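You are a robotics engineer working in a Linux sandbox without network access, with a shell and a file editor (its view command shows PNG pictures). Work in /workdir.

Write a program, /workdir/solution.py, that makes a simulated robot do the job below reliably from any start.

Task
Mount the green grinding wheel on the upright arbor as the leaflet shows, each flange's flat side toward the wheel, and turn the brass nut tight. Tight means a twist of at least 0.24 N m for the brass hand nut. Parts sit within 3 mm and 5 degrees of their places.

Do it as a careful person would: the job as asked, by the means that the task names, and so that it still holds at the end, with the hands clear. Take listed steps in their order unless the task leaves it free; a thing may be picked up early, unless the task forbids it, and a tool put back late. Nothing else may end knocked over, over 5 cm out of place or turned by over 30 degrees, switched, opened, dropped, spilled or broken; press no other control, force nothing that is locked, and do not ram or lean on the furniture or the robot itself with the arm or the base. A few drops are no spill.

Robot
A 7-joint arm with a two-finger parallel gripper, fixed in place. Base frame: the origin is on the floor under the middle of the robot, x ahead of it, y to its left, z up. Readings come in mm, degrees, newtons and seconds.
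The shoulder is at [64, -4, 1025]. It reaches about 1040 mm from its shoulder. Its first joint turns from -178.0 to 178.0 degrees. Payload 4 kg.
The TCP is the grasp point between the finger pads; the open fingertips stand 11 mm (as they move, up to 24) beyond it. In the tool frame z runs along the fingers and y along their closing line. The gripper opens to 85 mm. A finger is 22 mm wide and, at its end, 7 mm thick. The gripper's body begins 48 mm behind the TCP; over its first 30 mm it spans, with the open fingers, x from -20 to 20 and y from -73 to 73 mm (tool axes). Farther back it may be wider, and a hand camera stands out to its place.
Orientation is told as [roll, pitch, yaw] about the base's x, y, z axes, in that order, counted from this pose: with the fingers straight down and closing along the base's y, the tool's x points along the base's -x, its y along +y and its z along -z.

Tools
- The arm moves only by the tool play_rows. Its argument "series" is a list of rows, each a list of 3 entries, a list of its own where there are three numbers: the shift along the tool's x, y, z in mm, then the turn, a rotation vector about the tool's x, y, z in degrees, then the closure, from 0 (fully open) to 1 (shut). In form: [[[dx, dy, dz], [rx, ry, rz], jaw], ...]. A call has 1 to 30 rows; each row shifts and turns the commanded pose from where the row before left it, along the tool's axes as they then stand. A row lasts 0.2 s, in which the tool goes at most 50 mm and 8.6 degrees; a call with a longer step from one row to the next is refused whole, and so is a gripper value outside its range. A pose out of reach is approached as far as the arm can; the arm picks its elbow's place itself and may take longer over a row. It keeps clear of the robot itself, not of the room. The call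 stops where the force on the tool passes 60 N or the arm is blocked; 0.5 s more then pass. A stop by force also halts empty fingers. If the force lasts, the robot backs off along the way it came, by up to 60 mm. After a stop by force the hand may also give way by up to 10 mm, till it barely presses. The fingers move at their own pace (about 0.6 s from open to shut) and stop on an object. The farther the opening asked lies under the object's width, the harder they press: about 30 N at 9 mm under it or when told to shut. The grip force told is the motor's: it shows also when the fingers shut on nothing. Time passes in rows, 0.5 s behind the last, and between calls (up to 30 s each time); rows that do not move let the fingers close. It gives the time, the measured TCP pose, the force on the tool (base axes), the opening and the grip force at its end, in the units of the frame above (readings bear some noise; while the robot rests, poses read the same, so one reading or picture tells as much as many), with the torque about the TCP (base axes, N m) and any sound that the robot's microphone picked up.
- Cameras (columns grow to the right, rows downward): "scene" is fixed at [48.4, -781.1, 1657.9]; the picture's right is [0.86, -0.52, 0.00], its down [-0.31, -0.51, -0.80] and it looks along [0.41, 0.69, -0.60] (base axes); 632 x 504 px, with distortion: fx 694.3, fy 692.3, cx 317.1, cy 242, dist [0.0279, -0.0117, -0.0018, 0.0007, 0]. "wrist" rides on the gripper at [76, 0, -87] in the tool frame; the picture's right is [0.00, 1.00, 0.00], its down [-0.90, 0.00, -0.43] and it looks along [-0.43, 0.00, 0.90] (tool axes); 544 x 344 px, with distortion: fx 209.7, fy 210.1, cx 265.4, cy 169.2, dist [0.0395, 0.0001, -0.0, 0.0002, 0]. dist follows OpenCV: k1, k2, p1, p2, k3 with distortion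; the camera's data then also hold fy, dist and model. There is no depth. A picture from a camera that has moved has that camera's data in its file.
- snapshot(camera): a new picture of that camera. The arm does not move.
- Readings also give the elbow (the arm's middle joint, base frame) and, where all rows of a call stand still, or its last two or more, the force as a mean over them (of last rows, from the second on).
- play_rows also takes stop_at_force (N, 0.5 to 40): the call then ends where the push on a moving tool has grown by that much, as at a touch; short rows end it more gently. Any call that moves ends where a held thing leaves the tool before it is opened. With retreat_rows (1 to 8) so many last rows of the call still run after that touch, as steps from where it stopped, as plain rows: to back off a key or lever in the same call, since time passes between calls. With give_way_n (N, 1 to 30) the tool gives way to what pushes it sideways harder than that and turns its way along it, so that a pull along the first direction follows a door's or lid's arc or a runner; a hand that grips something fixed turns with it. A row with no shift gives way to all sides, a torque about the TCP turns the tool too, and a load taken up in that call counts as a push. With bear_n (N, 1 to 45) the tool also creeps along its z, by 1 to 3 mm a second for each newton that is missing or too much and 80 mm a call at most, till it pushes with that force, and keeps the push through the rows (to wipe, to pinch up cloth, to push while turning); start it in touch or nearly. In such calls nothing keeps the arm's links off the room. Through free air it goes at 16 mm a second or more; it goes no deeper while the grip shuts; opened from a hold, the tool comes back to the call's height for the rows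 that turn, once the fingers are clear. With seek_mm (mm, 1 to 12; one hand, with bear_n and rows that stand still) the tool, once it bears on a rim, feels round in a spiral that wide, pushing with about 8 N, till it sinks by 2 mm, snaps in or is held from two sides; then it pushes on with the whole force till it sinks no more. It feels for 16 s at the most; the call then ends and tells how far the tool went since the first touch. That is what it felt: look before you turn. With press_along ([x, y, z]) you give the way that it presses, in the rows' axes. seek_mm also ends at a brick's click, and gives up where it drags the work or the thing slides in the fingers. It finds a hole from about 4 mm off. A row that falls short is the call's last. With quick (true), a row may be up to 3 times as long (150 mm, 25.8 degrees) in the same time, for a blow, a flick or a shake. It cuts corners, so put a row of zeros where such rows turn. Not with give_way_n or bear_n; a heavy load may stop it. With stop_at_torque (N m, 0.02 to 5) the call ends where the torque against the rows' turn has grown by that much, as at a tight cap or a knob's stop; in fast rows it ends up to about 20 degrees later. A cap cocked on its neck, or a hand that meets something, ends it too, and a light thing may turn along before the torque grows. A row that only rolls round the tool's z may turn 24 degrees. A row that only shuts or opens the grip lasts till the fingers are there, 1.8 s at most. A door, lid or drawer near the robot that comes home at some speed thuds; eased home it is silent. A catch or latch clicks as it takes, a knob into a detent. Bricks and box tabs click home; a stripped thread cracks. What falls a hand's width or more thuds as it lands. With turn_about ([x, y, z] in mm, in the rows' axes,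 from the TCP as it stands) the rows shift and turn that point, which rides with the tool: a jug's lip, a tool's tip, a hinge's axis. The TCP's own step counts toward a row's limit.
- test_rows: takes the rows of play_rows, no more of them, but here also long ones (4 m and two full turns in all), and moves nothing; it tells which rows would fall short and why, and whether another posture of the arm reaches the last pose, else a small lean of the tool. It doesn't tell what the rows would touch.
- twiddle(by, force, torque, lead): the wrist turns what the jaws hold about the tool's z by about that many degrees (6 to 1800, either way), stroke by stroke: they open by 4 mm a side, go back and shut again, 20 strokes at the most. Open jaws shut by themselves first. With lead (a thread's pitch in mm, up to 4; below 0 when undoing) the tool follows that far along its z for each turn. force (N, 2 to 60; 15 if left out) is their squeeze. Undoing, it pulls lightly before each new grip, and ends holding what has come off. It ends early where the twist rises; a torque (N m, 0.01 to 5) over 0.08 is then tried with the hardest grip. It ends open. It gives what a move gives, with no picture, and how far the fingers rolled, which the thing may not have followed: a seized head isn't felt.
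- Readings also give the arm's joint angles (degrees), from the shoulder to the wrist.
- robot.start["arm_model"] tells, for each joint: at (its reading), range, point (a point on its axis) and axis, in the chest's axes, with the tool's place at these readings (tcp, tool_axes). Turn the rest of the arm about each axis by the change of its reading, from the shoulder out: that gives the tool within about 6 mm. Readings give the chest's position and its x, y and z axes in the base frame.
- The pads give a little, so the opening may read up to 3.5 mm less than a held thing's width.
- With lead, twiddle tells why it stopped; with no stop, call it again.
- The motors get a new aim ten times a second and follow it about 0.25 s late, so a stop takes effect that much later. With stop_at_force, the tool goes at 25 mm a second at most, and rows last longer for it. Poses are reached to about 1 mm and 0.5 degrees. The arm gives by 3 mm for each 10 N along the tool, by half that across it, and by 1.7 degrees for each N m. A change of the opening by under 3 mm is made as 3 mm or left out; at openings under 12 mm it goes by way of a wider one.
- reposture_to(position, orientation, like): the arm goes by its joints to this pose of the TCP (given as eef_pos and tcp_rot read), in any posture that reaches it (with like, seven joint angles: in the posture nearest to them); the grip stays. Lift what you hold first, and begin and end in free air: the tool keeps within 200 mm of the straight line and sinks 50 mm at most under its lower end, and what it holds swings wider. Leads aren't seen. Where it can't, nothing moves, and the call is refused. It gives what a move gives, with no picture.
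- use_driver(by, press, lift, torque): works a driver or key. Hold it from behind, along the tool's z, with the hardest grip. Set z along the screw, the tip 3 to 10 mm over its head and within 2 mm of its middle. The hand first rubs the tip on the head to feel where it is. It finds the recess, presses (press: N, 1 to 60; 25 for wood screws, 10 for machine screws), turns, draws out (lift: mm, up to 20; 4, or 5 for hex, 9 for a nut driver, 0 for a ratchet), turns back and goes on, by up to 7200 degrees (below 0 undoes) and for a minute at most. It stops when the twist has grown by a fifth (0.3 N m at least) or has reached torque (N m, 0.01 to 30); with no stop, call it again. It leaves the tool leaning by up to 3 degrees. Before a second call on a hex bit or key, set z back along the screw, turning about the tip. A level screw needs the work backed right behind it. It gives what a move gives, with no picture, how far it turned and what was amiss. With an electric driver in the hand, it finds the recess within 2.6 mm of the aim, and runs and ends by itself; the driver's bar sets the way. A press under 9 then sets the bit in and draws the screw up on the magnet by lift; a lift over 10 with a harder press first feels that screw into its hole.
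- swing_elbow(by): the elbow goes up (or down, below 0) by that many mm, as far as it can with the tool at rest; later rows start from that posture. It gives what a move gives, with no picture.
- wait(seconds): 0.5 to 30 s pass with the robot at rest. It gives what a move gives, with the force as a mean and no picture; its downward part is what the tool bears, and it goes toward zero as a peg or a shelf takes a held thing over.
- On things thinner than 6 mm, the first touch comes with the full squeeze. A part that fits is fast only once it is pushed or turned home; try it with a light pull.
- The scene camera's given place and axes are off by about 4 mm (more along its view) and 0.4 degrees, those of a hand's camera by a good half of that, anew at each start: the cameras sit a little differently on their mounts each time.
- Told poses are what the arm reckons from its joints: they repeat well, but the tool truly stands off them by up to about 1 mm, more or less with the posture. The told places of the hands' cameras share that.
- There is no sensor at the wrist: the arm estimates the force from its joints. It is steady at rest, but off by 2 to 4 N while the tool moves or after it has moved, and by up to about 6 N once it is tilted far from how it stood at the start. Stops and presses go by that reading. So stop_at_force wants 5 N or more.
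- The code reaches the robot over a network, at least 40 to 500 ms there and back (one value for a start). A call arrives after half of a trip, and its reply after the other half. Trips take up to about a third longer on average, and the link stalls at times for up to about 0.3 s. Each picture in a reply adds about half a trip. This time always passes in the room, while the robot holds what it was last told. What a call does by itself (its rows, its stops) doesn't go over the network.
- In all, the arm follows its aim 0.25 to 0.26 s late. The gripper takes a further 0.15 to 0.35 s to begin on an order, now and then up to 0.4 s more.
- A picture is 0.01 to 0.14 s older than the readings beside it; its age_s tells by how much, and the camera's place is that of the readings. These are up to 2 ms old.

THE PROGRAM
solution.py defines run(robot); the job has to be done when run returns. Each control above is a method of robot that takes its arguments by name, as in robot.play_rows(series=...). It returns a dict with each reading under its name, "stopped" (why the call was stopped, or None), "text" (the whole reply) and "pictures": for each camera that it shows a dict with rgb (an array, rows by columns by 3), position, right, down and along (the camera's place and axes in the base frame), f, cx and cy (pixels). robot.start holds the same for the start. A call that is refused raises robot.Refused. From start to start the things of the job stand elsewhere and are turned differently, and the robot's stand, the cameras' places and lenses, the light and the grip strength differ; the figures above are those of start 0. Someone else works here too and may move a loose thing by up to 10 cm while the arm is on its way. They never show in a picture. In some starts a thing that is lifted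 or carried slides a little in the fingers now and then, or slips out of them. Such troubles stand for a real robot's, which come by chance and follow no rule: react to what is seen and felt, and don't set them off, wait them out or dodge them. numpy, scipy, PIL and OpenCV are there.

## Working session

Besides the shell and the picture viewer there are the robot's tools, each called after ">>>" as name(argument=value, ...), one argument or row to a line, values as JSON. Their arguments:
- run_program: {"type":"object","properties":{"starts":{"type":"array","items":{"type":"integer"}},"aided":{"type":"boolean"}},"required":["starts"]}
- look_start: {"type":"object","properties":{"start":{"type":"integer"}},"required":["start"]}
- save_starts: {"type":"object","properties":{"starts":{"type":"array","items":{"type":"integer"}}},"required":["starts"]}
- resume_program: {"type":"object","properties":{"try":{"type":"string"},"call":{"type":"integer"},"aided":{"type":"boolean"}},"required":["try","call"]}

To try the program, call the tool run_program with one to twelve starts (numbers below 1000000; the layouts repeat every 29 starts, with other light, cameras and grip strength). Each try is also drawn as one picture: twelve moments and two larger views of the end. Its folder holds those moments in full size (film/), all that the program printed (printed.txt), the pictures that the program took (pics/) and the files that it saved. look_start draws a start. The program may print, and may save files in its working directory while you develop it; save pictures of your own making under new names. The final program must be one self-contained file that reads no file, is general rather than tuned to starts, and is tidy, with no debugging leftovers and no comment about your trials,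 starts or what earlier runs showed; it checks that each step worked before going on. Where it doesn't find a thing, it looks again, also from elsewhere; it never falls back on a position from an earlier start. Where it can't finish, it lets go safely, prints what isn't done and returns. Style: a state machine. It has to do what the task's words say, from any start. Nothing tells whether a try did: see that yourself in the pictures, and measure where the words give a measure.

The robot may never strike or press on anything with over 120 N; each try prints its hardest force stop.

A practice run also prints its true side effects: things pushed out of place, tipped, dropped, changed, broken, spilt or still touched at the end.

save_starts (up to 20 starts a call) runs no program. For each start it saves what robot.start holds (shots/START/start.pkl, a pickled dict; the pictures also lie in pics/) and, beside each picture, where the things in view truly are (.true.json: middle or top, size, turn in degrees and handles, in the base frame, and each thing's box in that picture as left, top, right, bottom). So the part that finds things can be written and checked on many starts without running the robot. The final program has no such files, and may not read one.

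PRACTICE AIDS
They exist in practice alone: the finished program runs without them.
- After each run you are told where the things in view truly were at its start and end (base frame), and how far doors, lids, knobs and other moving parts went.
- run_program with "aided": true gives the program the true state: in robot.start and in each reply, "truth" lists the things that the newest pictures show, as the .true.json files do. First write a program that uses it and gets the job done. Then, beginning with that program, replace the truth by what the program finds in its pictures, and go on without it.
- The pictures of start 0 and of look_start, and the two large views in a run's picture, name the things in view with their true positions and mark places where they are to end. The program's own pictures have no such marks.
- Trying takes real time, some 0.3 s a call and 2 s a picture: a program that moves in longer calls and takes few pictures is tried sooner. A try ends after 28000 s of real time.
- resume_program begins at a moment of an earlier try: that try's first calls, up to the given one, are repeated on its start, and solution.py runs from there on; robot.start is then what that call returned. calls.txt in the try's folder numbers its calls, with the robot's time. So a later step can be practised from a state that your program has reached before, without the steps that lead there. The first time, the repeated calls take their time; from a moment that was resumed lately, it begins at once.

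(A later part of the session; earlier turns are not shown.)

View /workdir/pics/leaf1.png

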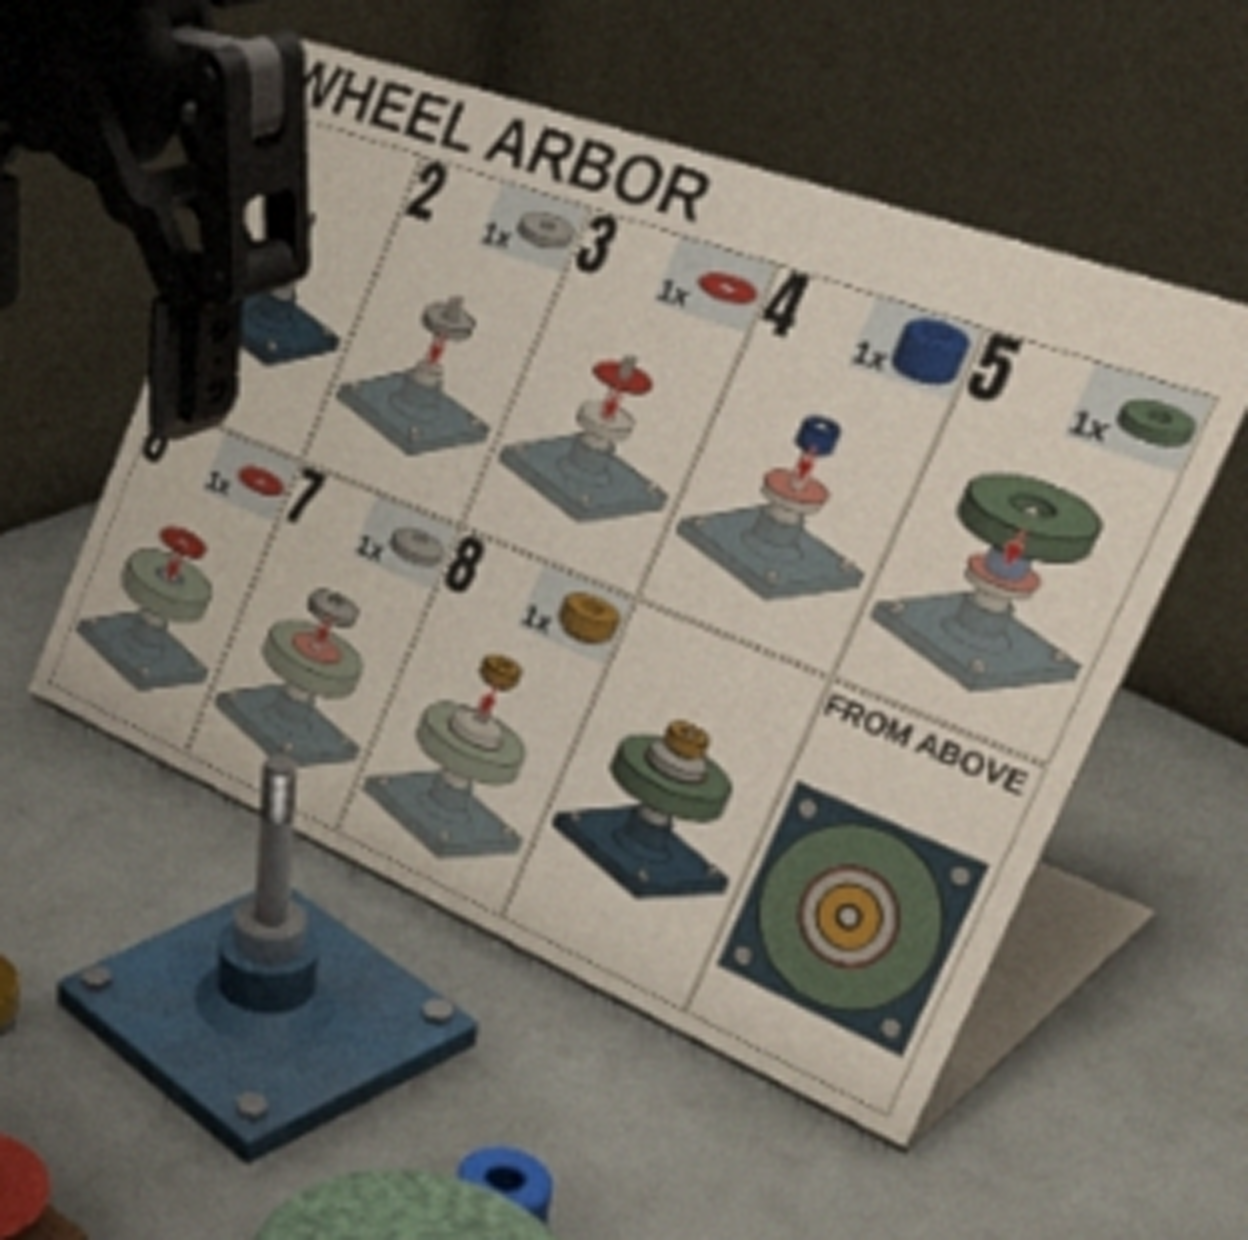

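>>> look_start(
  start=1,
)

```text
time_s: 0.0
eef_pos: [459.1, 31.6, 1070.6]
tcp_rot: [0.0, -0.1, -0.1]
force: [0.0, 0.0, 0.0]
ft_torque: [0.0, 0.0, 0.0]
grip_width: 85.1
grip_force: 0.1
joint angles: [-41.2, 25.6, -69.5, 86.3, 24.0, 84.6, 151.3]
elbow: [186.0, -124.1, 1407.0]
chest position: [0.0, 0.0, 1024.8]
chest axes: [[1.0, -0.0004, 0.0], [0.0004, 1.0, 0.0], [0.0, 0.0, 1.0]]
pictures: runs/003_start1/pics/000_scene.png, runs/003_start1/pics/000_wrist.png
```

View /workdir/pics/sc6.png

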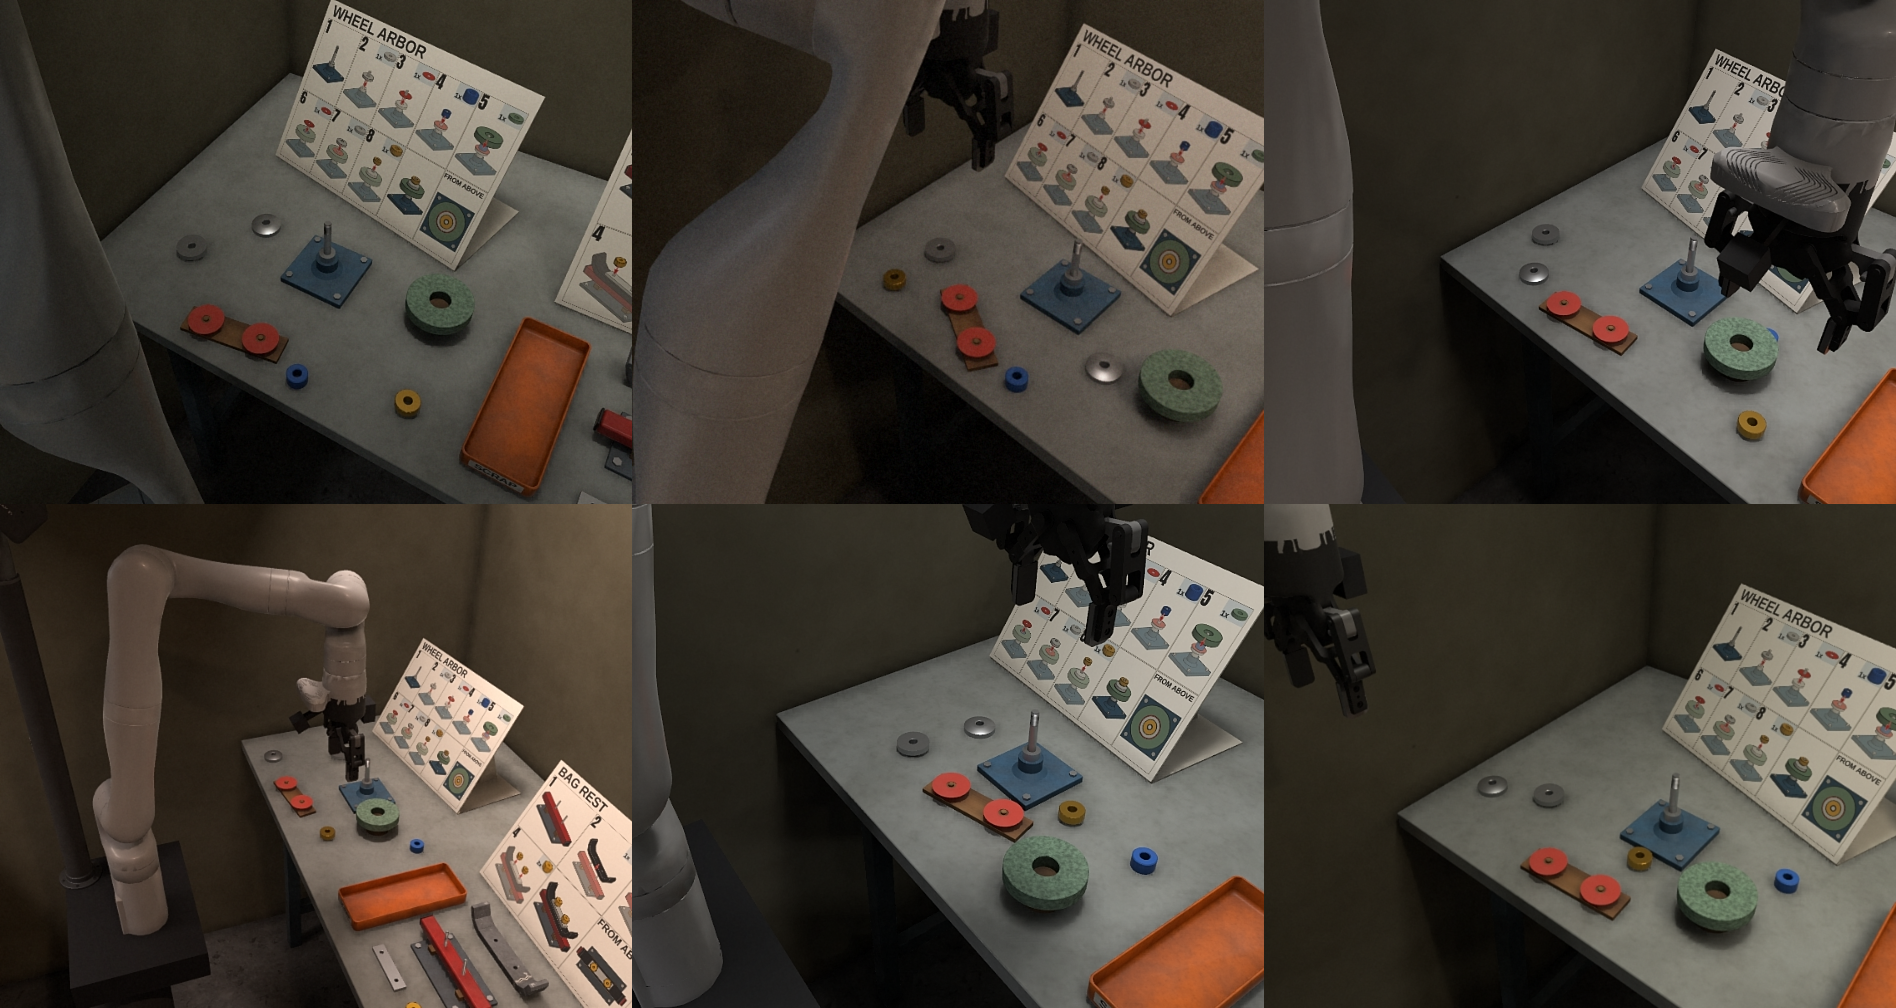

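View /workdir/runs/003_start1/pics/000_scene.png

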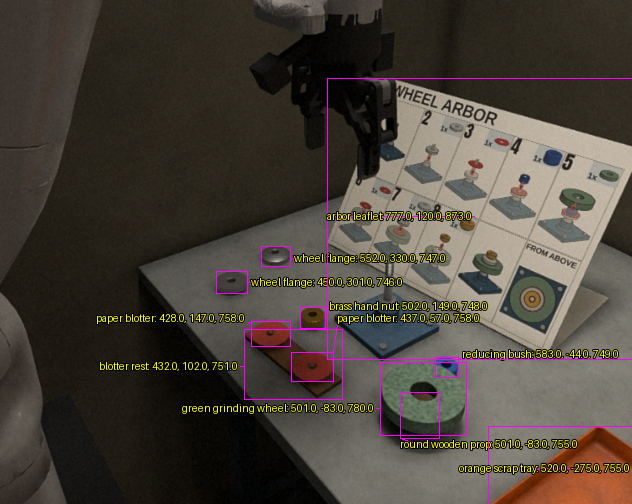

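```bash
cd /workdir; python3 -c "
import pickle,json,os
for i in range(20,29):
    s=pickle.load(open(f'shots/{i}/start.pkl','rb'))
    print(i,s['eef_pos'],s['tcp_rot'],s['pictures']['scene']['position'])
    if i==26: continue
    t=json.load(open(f'shots/{i}/pics/000_scene.true.json'))
    print('   ',[(x['name'][-7:],x['centre'][:2],x['tilt']) for x in sorted(t['things'],key=lambda x:x['name'])])
names={}
for i in range(29):
  for c in ('scene','wrist'):
    f=f'shots/{i}/pics/000_{c}.true.json'
    if os.path.exists(f):
      for x in json.load(open(f))['things']:
        names.setdefault(x['name'],[]).append((i,x))
for n,v in names.items(): print(n,len(v),v[0][1])
print(sorted(set((i,tuple(x['centre']),x['yaw']) for i,x in names['arbor leaflet'])))
"
```

```text
20 [426.9, 155.8, 1059.7] [0.1, 0.1, 0.0] [  32.2 -357.  1877.5]
    [('er rest', [564.0, 257.0], 0), ('and nut', [508.0, -132.0], 0), ('g wheel', [688.0, -61.0], 0), ('blotter', [577.0, 300.0], 0), ('blotter', [551.0, 214.0], 0), ('ng bush', [567.0, -25.0], 0), (' flange', [694.0, 349.0], 180), (' flange', [745.0, 271.0], 0)]
21 [455.7, -66.1, 1055.0] [-0.1, -0.1, 0.3] [ 453.8 -513.7 1368.2]
    [('and nut', [646.0, 103.0], 0), ('p plate', [475.0, -275.0], 0), ('g wheel', [544.0, 7.0], 0), ('ap tray', [570.0, -125.0], 0), ('blotter', [496.0, 323.0], 0), ('blotter', [490.0, 233.0], 0), ('ng bush', [611.0, -17.0], 0), ('en prop', [544.0, 7.0], 0), (' flange', [635.0, 480.0], 180), (' flange', [598.0, 329.0], 0)]
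22 [215.3, 382.1, 1099.1] [0.0, 0.0, 0.0] [ 359.6 -412.7 1456.7]
    [('and nut', [526.0, 377.0], 0), ('g wheel', [543.0, 16.0], 0), ('blotter', [457.0, 237.0], 0), ('blotter', [460.0, 147.0], 0), ('ng bush', [583.0, 289.0], 0), (' flange', [591.0, 435.0], 180), (' flange', [612.0, 358.0], 0)]
23 [450.7, 87.5, 1114.6] [0.0, 0.1, 0.0] [ 344.3 -462.6 1596.2]
    [('er rest', [533.0, -34.0], 0), ('and nut', [541.0, -206.0], 0), ('g wheel', [680.0, -175.0], 0), ('blotter', [538.0, 10.0], 0), ('blotter', [527.0, -79.0], 0), ('ng bush', [620.0, -68.0], 0), (' flange', [584.0, 250.0], 180), (' flange', [748.0, 170.0], 0)]
24 [447.6, -106.4, 1111.9] [0.0, 0.0, 0.0] [ -184.  -1322.   2261.9]
    [('er rest', [486.0, 151.0], 0), ('and nut', [680.0, -64.0], 0), ('g wheel', [445.0, -74.0], 0), ('ap tray', [520.0, -275.0], 0), ('blotter', [491.0, 196.0], 0), ('blotter', [480.0, 107.0], 0), ('ng bush', [678.0, 87.0], 0), ('en prop', [445.0, -74.0], 0), (' flange', [535.0, 342.0], 180), (' flange', [434.0, 334.0], 0)]
25 [300.7, 225.9, 1124.7] [0.1, 0.0, 0.0] [ 277.  -569.1 1519.4]
    [('er rest', [457.0, 52.0], 0), ('and nut', [618.0, -59.0], 0), ('g wheel', [566.0, -181.0], 0), ('blotter', [463.0, 97.0], 0), ('blotter', [452.0, 8.0], 0), ('ng bush', [651.0, 147.0], 0), (' flange', [500.0, 277.0], 180), (' flange', [665.0, 230.0], 0)]
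26 [377.3, 263.1, 1129.5] [0.0, 0.0, -0.1] [ 250.4 -321.4 1570.4]
27 [375.8, -6.0, 1139.8] [0.0, 0.0, -0.1] [   6.2 -224.  1484.8]
    [('and nut', [614.0, 348.0], 0), ('g wheel', [549.0, -52.0], 0), ('blotter', [454.0, 246.0], 0), ('blotter', [485.0, 162.0], 0), ('ng bush', [491.0, -22.0], 0), ('en prop', [549.0, -52.0], 0), (' flange', [515.0, 377.0], 180), (' flange', [552.0, 489.0], 0)]
28 [430.6, 331.5, 1054.9] [0.0, 0.0, -0.1] [ 154.5 -412.2 1462.2]
    [('er rest', [508.0, 228.0], 0), ('and nut', [692.0, 325.0], 0), ('g wheel', [538.0, 27.0], 0), ('blotter', [510.0, 273.0], 0), ('blotter', [506.0, 183.0], 0), ('ng bush', [425.0, 214.0], 0), ('en prop', [538.0, 27.0], 0), (' flange', [540.0, 359.0], 180), (' flange', [497.0, 442.0], 0)]
wheel flange 112 {'name': 'wheel flange', 'centre': [691.0, 213.0, 746.0], 'size': [50.0, 50.0, 13.0], 'yaw': -96.0, 'tilt': 180, 'foot_top_z': [740.0, 753.0], 'box': [316, 247, 340, 264]}
paper blotter 112 {'name': 'paper blotter', 'centre': [585.0, 100.0, 758.0], 'size': [54.0, 54.0, 1.0], 'yaw': -90.0, 'tilt': 0, 'foot_top_z': [758.0, 759.0], 'box': [300, 289, 327, 307]}
reducing bush 56 {'name': 'reducing bush', 'centre': [724.0, 149.0, 749.0], 'size': [31.0, 31.0, 19.0], 'yaw': 167.0, 'tilt': 0, 'foot_top_z': [740.0, 759.0], 'box': [350, 258, 365, 274]}
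green grinding wheel 56 {'name': 'green grinding wheel', 'centre': [669.0, -155.0, 780.0], 'size': [100.0, 100.0, 20.0], 'yaw': -85.0, 'tilt': 0, 'foot_top_z': [770.0, 790.0], 'box': [402, 331, 461, 380]}
brass hand nut 56 {'name': 'brass hand nut', 'centre': [565.0, 172.0, 748.0], 'size': [35.0, 35.0, 17.0], 'yaw': -93.0, 'tilt': 0, 'foot_top_z': [740.0, 757.0], 'box': [277, 277, 295, 293]}
blotter rest 36 {'name': 'blotter rest', 'centre': [585.0, 55.0, 751.0], 'size': [160.0, 44.0, 22.0], 'yaw': -90.0, 'tilt': 0, 'foot_top_z': [740.0, 762.0], 'box': [295, 294, 359, 348]}
round wooden prop 28 {'name': 'round wooden prop', 'centre': [669.0, -155.0, 755.0], 'size': [58.0, 58.0, 30.0], 'yaw': -85.0, 'tilt': 0, 'foot_top_z': [740.0, 770.0], 'box': [415, 352, 441, 382]}
arbor leaflet 4 {'name': 'arbor leaflet', 'centre': [777.0, 120.0, 873.0], 'size': [420.0, 193.0, 265.0], 'yaw': -81.0, 'tilt': 0, 'foot_top_z': [740.0, 1005.0], 'box': [327, 78, 643, 359]}
orange scrap tray 24 {'name': 'orange scrap tray', 'centre': [520.0, -275.0, 755.0], 'size': [250.0, 100.0, 30.0], 'yaw': 0.0, 'tilt': 0, 'foot_top_z': [740.0, 770.0], 'box': [488, 426, 650, 506]}
clamp plate 12 {'name': 'clamp plate', 'centre': [525.0, -425.0, 744.0], 'size': [104.0, 24.0, 8.0], 'yaw': -90.0, 'tilt': 0, 'foot_top_z': [740.0, 748.0], 'box': [504, 121, 553, 155]}
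[(1, (777.0, 120.0, 873.0), -81.0), (2, (824.0, 25.0, 873.0), -96.0)]
```

```bash
mkdir -p /workdir/dev && cd /workdir && cat > dev/base.py <<'EOF'
import math, pickle
import numpy as np, cv2
from scipy.spatial.transform import Rotation as Rot
R0 = np.diag([-1.0, 1.0, -1.0])
def rot_of(rpy): return Rot.from_euler('xyz', rpy, degrees=True).as_matrix() @ R0
def rpy_of(R): return Rot.from_matrix(R @ R0.T).as_euler('xyz', degrees=True)
def down(yaw=0.0, pitch=0.0, roll=0.0): return rot_of([roll, pitch, yaw])
def proj(c, P):
    P = np.asarray(P, float) - c['position']
    z = P @ c['along']; x = P @ c['right'] / z; y = P @ c['down'] / z
    k1, k2, p1, p2, k3 = c['dist']; r2 = x*x + y*y
    s = 1 + r2*(k1 + r2*(k2 + r2*k3))
    return np.stack([c['f']*(x*s + 2*p1*x*y + p2*(r2+2*x*x)) + c['cx'], c['fy']*(y*s + p1*(r2+2*y*y) + 2*p2*x*y) + c['cy']], -1)
def ray(c, uv):
    K = np.array([[c['f'],0,c['cx']],[0,c['fy'],c['cy']],[0,0,1]])
    n = cv2.undistortPoints(np.asarray(uv, float).reshape(-1,1,2), K, np.asarray(c['dist'], float)).reshape(-1,2)
    d = n[:, :1]*c['right'] + n[:, 1:]*c['down'] + c['along']
    return d/np.linalg.norm(d, axis=1, keepdims=True)
def onz(c, uv, z):
    d = ray(c, uv); return c['position'] + d*((z - c['position'][2])/d[:, 2:])
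class Arm:
    def __init__(s, robot):
        s.r = robot; s.last = robot.start; s.jaw = 0.0; s.log = []
    @property
    def p(s): return np.array(s.last['eef_pos'], float)
    @property
    def R(s): return rot_of(s.last['tcp_rot'])
    def show(s, tag):
        l = s.last
        print(tag, {k: l.get(k) for k in ('time_s','eef_pos','tcp_rot','force','ft_torque','grip_width','grip_force','joint angles','stopped')}, list(l.get('pictures', {})))
    def play(s, rows, **kw):
        s.last = s.r.play_rows(series=rows, **kw); s.log.append(s.last); return s.last
    def rows(s, p, R, step=40, astep=8, jaw=None):
        jaw = s.jaw if jaw is None else jaw
        p0, Ra = s.p, s.R
        rv = Rot.from_matrix(Ra.T @ R).as_rotvec(degrees=True)
        n = max(1, int(math.ceil(max(np.linalg.norm(p - p0)/step, np.linalg.norm(rv)/astep))))
        out = []
        for i in range(n):
            Ri = Ra @ Rot.from_rotvec(rv*i/n, degrees=True).as_matrix()
            out.append([(Ri.T @ (p - p0)/n).tolist(), (rv/n).tolist(), jaw])
        return out
    def go(s, p, R=None, step=40, astep=8, jaw=None, **kw):
        if jaw is not None: s.jaw = jaw
        rows = s.rows(np.array(p, float), s.R if R is None else R, step, astep)
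        for i in range(0, len(rows), 30):
            s.play(rows[i:i+30], **kw)
            if s.last['stopped']: break
        return s.last
    def grip(s, jaw, n=1):
        s.jaw = jaw
        return s.play([[[0,0,0],[0,0,0],jaw]]*n)
    def snap(s, cam='wrist'):
        r = s.r.snapshot(camera=cam); s.log.append(r); return r['pictures'][cam]
    def dump(s, name='log.pkl'):
        pickle.dump([dict(x) for x in s.log], open(name, 'wb'))
EOF
cat > dev/e1.py <<'EOF'
def run(robot):
    a = Arm(robot)
    a.go([600, 50, 960], down()); a.show('over'); print(a.last['text']); print(a.last.keys())
    a.snap(); print(a.log[-1]['text'])
    a.go([660, 25, 890], down()); a.show('arb'); a.snap()
    a.go([600, 25, 860], down(0, -25)); a.show('arb tilt'); a.snap()
    a.go([585, 10, 860], down(0)); a.show('blotter')
    a.go([585, 10, 790], down(0)); a.show('blotter'); a.snap()
    a.go([530, 10, 790], down(0, -35)); a.show('blotter side'); a.snap()
    a.go([520, -75, 790], down(0, -35)); a.show('flange side'); a.snap()
    a.go([580, -75, 790], down(0)); a.show('flange'); a.snap()
    a.go([669, -155, 830], down(0)); a.show('wheel'); a.snap()
    a.go([565, -75, 830], down(0))
    a.go([565, 172, 830], down(0))
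    a.go([565, 172, 785], down(0)); a.show('nut'); a.snap()
    a.go([691, 213, 790], down(0)); a.show('flange2'); a.snap()
    a.go([724, 149, 790], down(0)); a.show('bush'); a.snap()
    a.go([585, 100, 830], down(0))
    a.go([585, 100, 775], down(90)); a.show('pre')
    a.dump()
EOF
cat dev/base.py dev/e1.py > solution.py
python3 -c "
import sys; sys.path.insert(0,'dev')
from base import *
s=pickle.load(open('shots/0/start.pkl','rb'))
print(onz(s['pictures']['wrist'],[[298,232],[275,213],[322,213],[300,132],[100,132],[501,136]],750))
print(onz(s['pictures']['scene'],[[397,298]],750))
"
```

```text
[[ 727.47822096   23.91839226  750.        ]
 [ 672.9616141   -31.23473452  750.        ]
 [ 672.46659954   74.01401359  750.        ]
 [ 487.13888392   11.7663455   750.        ]
 [ 488.85738881 -356.08421004  750.        ]
 [ 497.3564731   372.26023302  750.        ]]
[[716.6191324   19.66625487 750.        ]]
```

>>> run_program(
  starts=[0],
)

```text
start 0: the program ran to its end; ended at 27 s after 27 calls; force stops 0; side effects: none; picture: runs/004_start0/film.png
truly, at the start (base frame, mm): wheel flange middle [691.0, 213.0, 746.0], turned -96.0 degrees; paper blotter middle [585.0, 100.0, 758.0], turned -90.0 degrees; reducing bush middle [724.0, 149.0, 749.0], turned 167.0 degrees; green grinding wheel middle [669.0, -155.0, 780.0], turned -85.0 degrees; paper blotter middle [585.0, 10.0, 758.0], turned -90.0 degrees; wheel flange middle [580.0, -75.0, 747.0], turned -1.0 degrees; brass hand nut middle [565.0, 172.0, 748.0], turned -93.0 degrees; blotter rest middle [585.0, 55.0, 751.0], turned -90.0 degrees; round wooden prop middle [669.0, -155.0, 755.0], turned -85.0 degrees
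truly, at the end (base frame, mm): wheel flange middle [691.0, 213.0, 746.0], turned -96.0 degrees; paper blotter middle [585.0, 100.0, 758.0], turned -90.0 degrees; reducing bush middle [724.0, 149.0, 749.0], turned 167.0 degrees; green grinding wheel middle [669.0, -155.0, 780.0], turned -85.0 degrees; paper blotter middle [585.0, 10.0, 758.0], turned -90.0 degrees; wheel flange middle [580.0, -75.0, 747.0], turned -1.0 degrees; brass hand nut middle [565.0, 172.0, 748.0], turned -93.0 degrees; blotter rest middle [585.0, 55.0, 751.0], turned -90.0 degrees; round wooden prop middle [669.0, -155.0, 755.0], turned -85.0 degrees; arbor leaflet middle [1001.0, 100.0, 873.0], turned -103.0 degrees; orange scrap tray middle [670.0, -325.0, 755.0], turned 0.0 degrees
, 70.6, 87.3, -53.9, 75.2, -139.9], 'stopped': None} []
blotter {'time_s': 6.9, 'eef_pos': [585.0, 8.8, 789.5], 'tcp_rot': [0.0, 0.3, 0.1], 'force': [0.8, -0.4, -0.5], 'ft_torque': [-0.08, 0.03, -0.04], 'grip_width': 85.2, 'grip_force': 0.0, 'joint angles': [35.0, 62.2, 66.4, 90.0, -59.9, 69.5, -136.4], 'stopped': None} []
blotter side {'time_s': 8.9, 'eef_pos': [529.7, 10.5, 790.3], 'tcp_rot': [-0.4, -35.0, 0.1], 'force': [0.2, -1.1, 0.3], 'ft_torque': [-0.06, 0.04, -0.05], 'grip_width': 85.2, 'grip_force': 0.0, 'joint angles': [46.0, 57.9, 66.5, 137.5, -125.9, 54.8, -71.1], 'stopped': None} []
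flange side {'time_s': 10.9, 'eef_pos': [520.3, -74.2, 789.4], 'tcp_rot': [0.0, -35.2, -0.1], 'force': [0.1, -1.0, -0.7], 'ft_torque': [-0.12, -0.11, 0.0], 'grip_width': 85.2, 'grip_force': 0.1, 'joint angles': [29.6, 59.5, 68.2, 137.6, -121.0, 66.1, -60.6], 'stopped': None} []
flange {'time_s': 12.9, 'eef_pos': [580.7, -74.7, 790.4], 'tcp_rot': [0.3, 0.4, 0.0], 'force': [0.0, 0.4, 0.0], 'ft_torque': [-0.35, -0.08, -0.06], 'grip_width': 85.2, 'grip_force': 0.1, 'joint angles': [26.7, 64.3, 69.9, 89.7, -62.6, 72.5, -126.0], 'stopped': None} []
wheel {'time_s': 14.3, 'eef_pos': [668.2, -154.9, 829.5], 'tcp_rot': [-0.1, 0.2, 0.1], 'force': [1.2, 0.3, -0.7], 'ft_torque': [-0.3, 0.2, -0.13], 'grip_width': 85.2, 'grip_force': 0.1, 'joint angles': [10.6, 67.3, 68.3, 61.7, -59.5, 83.3, -135.1], 'stopped': None} []
nut {'time_s': 20.2, 'eef_pos': [564.8, 171.9, 784.8], 'tcp_rot': [0.1, -0.2, 0.0], 'force': [-0.2, 0.8, -0.6], 'ft_torque': [-0.2, -0.11, -0.11], 'grip_width': 85.2, 'grip_force': 0.0, 'joint angles': [53.6, 65.7, 70.7, 89.0, -64.4, 72.8, -152.7], 'stopped': None} []
flange2 {'time_s': 21.6, 'eef_pos': [691.4, 213.1, 789.5], 'tcp_rot': [0.2, 0.6, -0.1], 'force': [0.0, -0.6, 0.9], 'ft_torque': [-0.18, 0.05, -0.02], 'grip_width': 85.2, 'grip_force': 0.0, 'joint angles': [38.6, 74.1, 68.4, 49.7, -64.0, 85.2, -173.3], 'stopped': None} []
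bush {'time_s': 22.8, 'eef_pos': [724.6, 149.7, 790.8], 'tcp_rot': [0.2, -0.2, 0.2], 'force': [1.2, -1.2, -0.8], 'ft_torque': [-0.09, 0.08, -0.11], 'grip_width': 85.2, 'grip_force': 0.1, 'joint angles': [31.1, 75.2, 68.9, 45.1, -64.9, 86.0, -169.3], 'stopped': None} []
pre {'time_s': 27.2, 'eef_pos': [585.2, 98.6, 775.8], 'tcp_rot': [0.5, 0.2, 89.8], 'force': [-0.3, 0.1, -0.9], 'ft_torque': [-0.07, -0.11, -0.03], 'grip_width': 85.2, 'grip_force': 0.0, 'joint angles': [40.0, 59.1, 55.4, 87.9, -52.5, 62.4, -62.0], 'stopped': None} []
```

```bash
cd /workdir; ls -R runs/004_start0 | head -60; head -30 runs/004_start0/printed.txt | cut -c1-400; cat runs/004_start0/calls.txt | head -8; python3 -c "
import cv2,numpy as np,glob
fs=sorted(glob.glob('runs/004_start0/pics/*wrist.png'))[1:]
ims=[cv2.imread(f) for f in fs]
while len(ims)%3: ims.append(np.zeros_like(ims[0]))
cv2.imwrite('pics/m.png',np.vstack([np.hstack(ims[i:i+3]) for i in range(0,len(ims),3)]))
"
```

```text
runs/004_start0:
calls.txt
film
film.png
log.pkl
pics
printed.txt
solution.py

runs/004_start0/film:
00_0s.png
01_6s.png
02_6s.png
03_11s.png
04_11s.png
05_17s.png
06_17s.png
07_22s.png
08_22s.png
09_27s.png
10_27s.png
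11_27s.png

runs/004_start0/pics:
000_scene.json
000_scene.png
000_wrist.json
000_wrist.png
002_wrist.json
002_wrist.png
004_wrist.json
004_wrist.png
006_wrist.json
006_wrist.png
010_wrist.json
010_wrist.png
012_wrist.json
012_wrist.png
014_wrist.json
014_wrist.png
017_wrist.json
017_wrist.png
019_wrist.json
019_wrist.png
024_wrist.json
024_wrist.png
027_wrist.json
027_wrist.png
029_wrist.json
029_wrist.png
over {'time_s': 1.6, 'eef_pos': [599.6, 50.3, 959.3], 'tcp_rot': [-0.2, 0.2, -0.1], 'force': [0.1, -0.6, -0.2], 'ft_torque': [-0.24, -0.01, -0.01], 'grip_width': 85.2, 'grip_force': 0.1, 'joint angles': [39.3, 52.2, 76.5, 74.3, -49.9, 89.4, -150.0], 'stopped': None} []
time_s: 1.6
eef_pos: [599.6, 50.3, 959.3]
tcp_rot: [-0.2, 0.2, -0.1]
force: [0.1, -0.6, -0.2]
ft_torque: [-0.24, -0.01, -0.01]
grip_width: 85.2
grip_force: 0.1
joint angles: [39.3, 52.2, 76.5, 74.3, -49.9, 89.4, -150.0]
elbow: [327.1, 205.0, 1278.2]
joints allow a turn about the tool's z of: [30.0, -360.0]
chest position: [-0.2, -0.1, 1024.8]
chest axes: [[1.0, 0.0, 0.0001], [0.0, 1.0, 0.0001], [-0.0001, -0.0001, 1.0]]
dict_keys(['stopped', 'text', 'time_s', 'eef_pos', 'tcp_rot', 'force', 'ft_torque', 'grip_width', 'grip_force', 'joint angles', 'elbow', "joints allow a turn about the tool's z of", 'chest position', 'chest axes', 'pictures'])
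taken
arb {'time_s': 3.0, 'eef_pos': [659.9, 24.9, 889.8], 'tcp_rot': [0.0, 0.1, -0.1], 'force': [0.3, 0.3, -0.5], 'ft_torque': [-0.25, 0.07, -0.07], 'grip_width': 85.2, 'grip_force': 0.0, 'joint angles': [30.1, 61.2, 71.4, 65.7, -56.2, 86.8, -150.2], 'stopped': None} []
arb tilt {'time_s': 4.5, 'eef_pos': [600.9, 26.0, 860.4], 'tcp_rot': [0.6, -25.3, -0.2], 'force': [0.0, 0.1, 0.0], 'ft_torque': [-0.12, 0.01, 0.04], 'grip_width': 85.2, 'grip_force': 0.0, 'joint angles': [46.6, 48.8, 70.4, 112.7, -80.8, 47.3, -115.1], 'stopped': None} []
blotter {'time_s': 5.9, 'eef_pos': [585.0, 9.7, 860.5], 'tcp_rot': [-0.3, -0.2, 0.1], 'force': [0.8, 0.1, -0.9], 'ft_torque': [-0.15, 0.1, -0.08], 'grip_width': 85.2, 'grip_force': 0.0, 'joint angles': [36.6, 56.2, 70.6, 87.3, -53.9, 75.2, -139.9], 'stopped': None} []
blotter {'time_s': 6.9, 'eef_pos': [585.0, 8.8, 789.5], 'tcp_rot': [0.0, 0.3, 0.1], 'force': [0.8, -0.4, -0.5], 'ft_torque': [-0.08, 0.03, -0.04], 'grip_width': 85.2, 'grip_force': 0.0, 'joint angles': [35.0, 62.2, 66.4, 90.0, -59.9, 69.5, -136.4], 'stopped': None} []
blotter side {'time_s': 8.9, 'eef_pos': [529.7, 10.5, 790.3], 'tcp_rot': [-0.4, -35.0, 0.1], 'force': [0.2, -1.1, 0.3], 'ft_torque': [-0.06, 0.04, -0.05], 'grip_width': 85.2, 'grip_force': 0.0, 'joint angles': [46.0, 57.9, 66.5, 137.5, -125.9, 54.8, -71.1], 'stopped': None} []
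flange side {'time_s': 10.9, 'eef_pos': [520.3, -74.2, 789.4], 'tcp_rot': [0.0, -35.2, -0.1], 'force': [0.1, -1.0, -0.7], 'ft_torque': [-0.12, -0.11, 0.0], 'grip_width': 85.2, 'grip_force': 0.1, 'joint angles': [29.6, 59.5, 68.2, 137.6, -121.0, 66.1, -60.6], 'stopped': None} []
flange {'time_s': 12.9, 'eef_pos': [580.7, -74.7, 790.4], 'tcp_rot': [0.3, 0.4, 0.0], 'force': [0.0, 0.4, 0.0], 'ft_torque': [-0.35, -0.08, -0.06], 'grip_width': 85.2, 'grip_force': 0.1, 'joint angles': [26.7, 64.3, 69.9, 89.7, -62.6, 72.5, -126.0], 'stopped': None} []
wheel {'time_s': 14.3, 'eef_pos': [668.2, -154.9, 829.5], 'tcp_rot': [-0.1, 0.2, 0.1], 'force': [1.2, 0.3, -0.7], 'ft_torque': [-0.3, 0.2, -0.13], 'grip_width': 85.2, 'grip_force': 0.1, 'joint angles': [10.6, 67.3, 68.3, 61.7, -59.5, 83.3, -135.1], 'stopped': None} []
nut {'time_s': 20.2, 'eef_pos': [564.8, 171.9, 784.8], 'tcp_rot': [0.1, -0.2, 0.0], 'force': [-0.2, 0.8, -0.6], 'ft_torque': [-0.2, -0.11, -0.11], 'grip_width': 85.2, 'grip_force': 0.0, 'joint angles': [53.6, 65.7, 70.7, 89.0, -64.4, 72.8, -152.7], 'stopped': None} []
flange2 {'time_s': 21.6, 'eef_pos': [691.4, 213.1, 789.5], 'tcp_rot': [0.2, 0.6, -0.1], 'force': [0.0, -0.6, 0.9], 'ft_torque': [-0.18, 0.05, -0.02], 'grip_width': 85.2, 'grip_force': 0.0, 'joint angles': [38.6, 74.1, 68.4, 49.7, -64.0, 85.2, -173.3], 'stopped': None} []
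bush {'time_s': 22.8, 'eef_pos': [724.6, 149.7, 790.8], 'tcp_rot': [0.2, -0.2, 0.2], 'force': [1.2, -1.2, -0.8], 'ft_torque': [-0.09, 0.08, -0.11], 'grip_width': 85.2, 'grip_force': 0.1, 'joint angles': [31.1, 75.2, 68.9, 45.1, -64.9, 86.0, -169.3], 'stopped': None} []
pre {'time_s': 27.2, 'eef_pos': [585.2, 98.6, 775.8], 'tcp_rot': [0.5, 0.2, 89.8], 'force': [-0.3, 0.1, -0.9], 'ft_torque': [-0.07, -0.11, -0.03], 'grip_width': 85.2, 'grip_force': 0.0, 'joint angles': [40.0, 59.1, 55.4, 87.9, -52.5, 62.4, -62.0], 'stopped': None} []
1 1.6 s play_rows
2 1.6 s snapshot
3 3.0 s play_rows
4 3.0 s snapshot
5 4.5 s play_rows
6 4.5 s snapshot
7 5.9 s play_rows
8 6.9 s play_rows
```

View /workdir/pics/m.png

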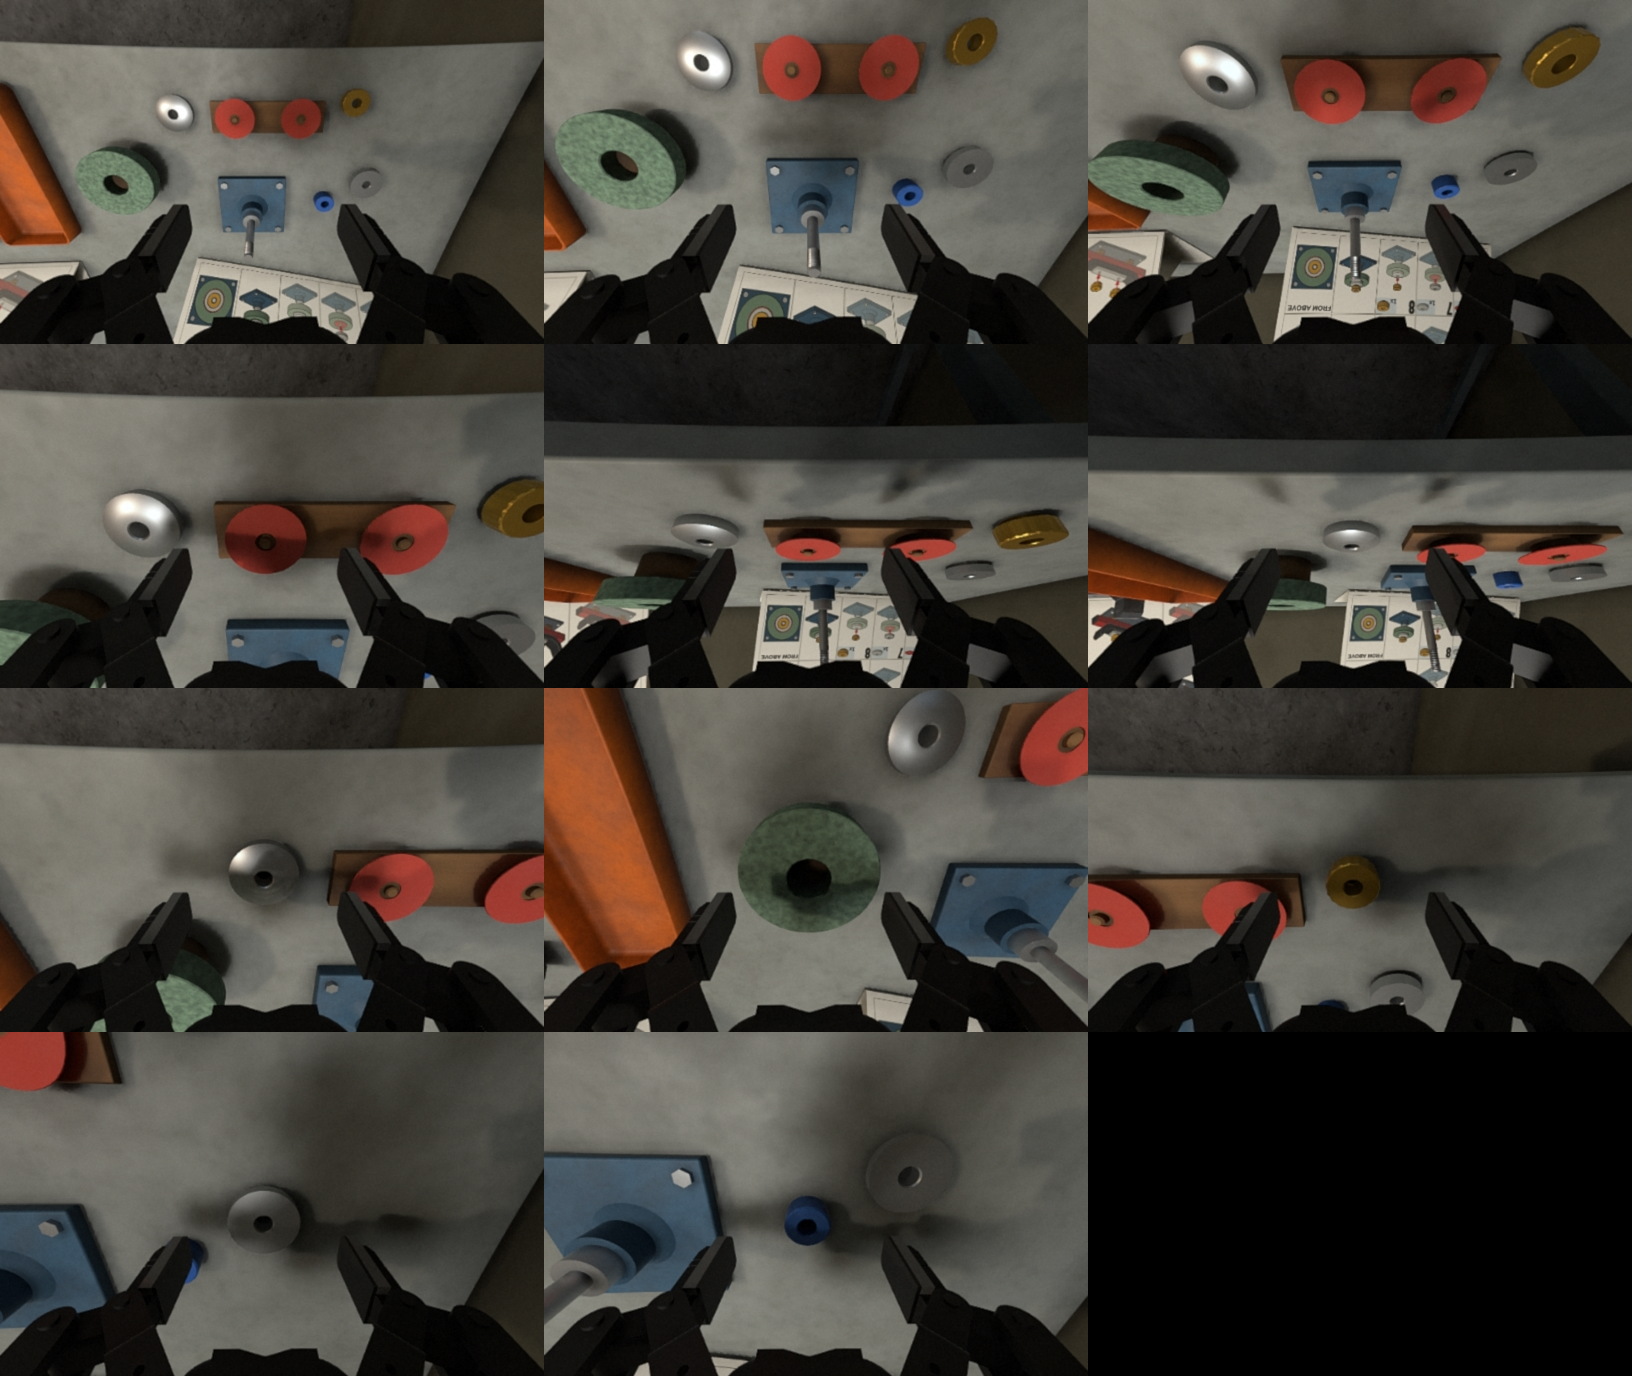

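```bash
cd /workdir; cat > dev/tools.py <<'EOF'
import sys, json, glob, pickle, os
sys.path.insert(0,'/workdir/dev')
from base import *
def load(path):
    c=json.load(open(path.replace('.png','.json')))
    for k in ('position','right','down','along','dist'): c[k]=np.array(c[k],float)
    c['rgb']=cv2.imread(path)[...,::-1].copy(); return c
def crop(c, x0,y0,x1,y1,k=6, curves=(), gain=1.0):
    im=cv2.resize(np.clip(c['rgb'][y0:y1,x0:x1,::-1]*float(gain),0,255).astype(np.uint8),None,fx=k,fy=k,interpolation=cv2.INTER_CUBIC)
    for P in curves:
        uv=(proj(c,P)-[x0-.5,y0-.5])*k-.5
        for q in uv: cv2.circle(im,(int(round(q[0])),int(round(q[1]))),1,(0,255,255),-1)
    return im
def circ(c,r,n=36):
    t=np.linspace(0,2*np.pi,n,endpoint=False); return np.array(c,float)+r*np.stack([np.cos(t),np.sin(t),0*t],1)
def side(c, o, n, w, z0, z1, k=6, gain=1.0):
    """rectify on the vertical plane through o with horizontal axis n; 10 mm ticks"""
    s,z=np.meshgrid(np.arange(-w,w,1/k),np.arange(z1,z0,-1/k))
    P=np.stack([o[0]+s*n[0],o[1]+s*n[1],z],-1)
    uv=proj(c,P).astype(np.float32)
    im=cv2.remap(np.clip(c['rgb'][...,::-1]*float(gain),0,255).astype(np.uint8),uv[...,0],uv[...,1],cv2.INTER_CUBIC)
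    for zz in range(int(z0),int(z1),10):
        y=int((z1-zz)*k); cv2.line(im,(0,y),(20,y),(0,255,255)); cv2.putText(im,str(zz),(22,y+4),0,.4,(0,255,255))
    for ss in range(-int(w)//10*10,int(w),10):
        x=int((ss+w)*k); cv2.line(im,(x,0),(x,15),(0,255,255))
    return im
def top(c,o,w,k=6,gain=1.0):
    x,y=np.meshgrid(np.arange(-w,w,1/k),np.arange(-w,w,1/k),indexing='ij')
    uv=proj(c,np.stack([o[0]+x,o[1]+y,0*x+o[2]],-1)).astype(np.float32)
    im=cv2.remap(np.clip(c['rgb'][...,::-1]*float(gain),0,255).astype(np.uint8),uv[...,0],uv[...,1],cv2.INTER_CUBIC)
    for ss in range(-int(w)//10*10,int(w),10):
        x=int((ss+w)*k); cv2.line(im,(x,0),(x,15),(0,255,255)); cv2.line(im,(0,x),(15,x),(0,255,255))
    return im
def tile(ims,n,path):
    h=max(i.shape[0] for i in ims); w=max(i.shape[1] for i in ims)
    ims=[cv2.copyMakeBorder(i if i.ndim==3 else cv2.cvtColor(i,cv2.COLOR_GRAY2BGR),0,h-i.shape[0],0,w-i.shape[1],0) for i in ims]
    while len(ims)%n: ims.append(np.zeros_like(ims[0]))
    cv2.imwrite(path,np.vstack([np.hstack(ims[i:i+n]) for i in range(0,len(ims),n)]))
EOF
python3 -c "
import sys; sys.path.insert(0,'dev')
from tools import *
fs=sorted(glob.glob('runs/004_start0/pics/*wrist.png'))[1:]
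cs=[load(f) for f in fs]
o=[722,24]
tile([side(cs[i],o,[0,1],45,720,900,5,1.4) for i in (1,2,4)]+[side(load('runs/004_start0/pics/000_scene.png'),[720,22],[.75,-.66],45,720,900,5,1.4)],4,'pics/m.png')
tile([top(cs[1],[720,25,750],75,4),top(cs[3],[585,10,759],37,8),top(cs[7],[669,-155,790],60,5,1.5),top(cs[8],[565,172,757],30,10,2),top(cs[9],[691,213,753],30,10,2),top(cs[10],[724,149,759],30,10,2)],3,'pics/m2.png')
tile([crop(cs[4],110,150,360,260,6,gain=1.3),crop(cs[4],294,150,544,260,6,gain=1.3)],1,'pics/m3.png')
"
```

```text
(no output)
```

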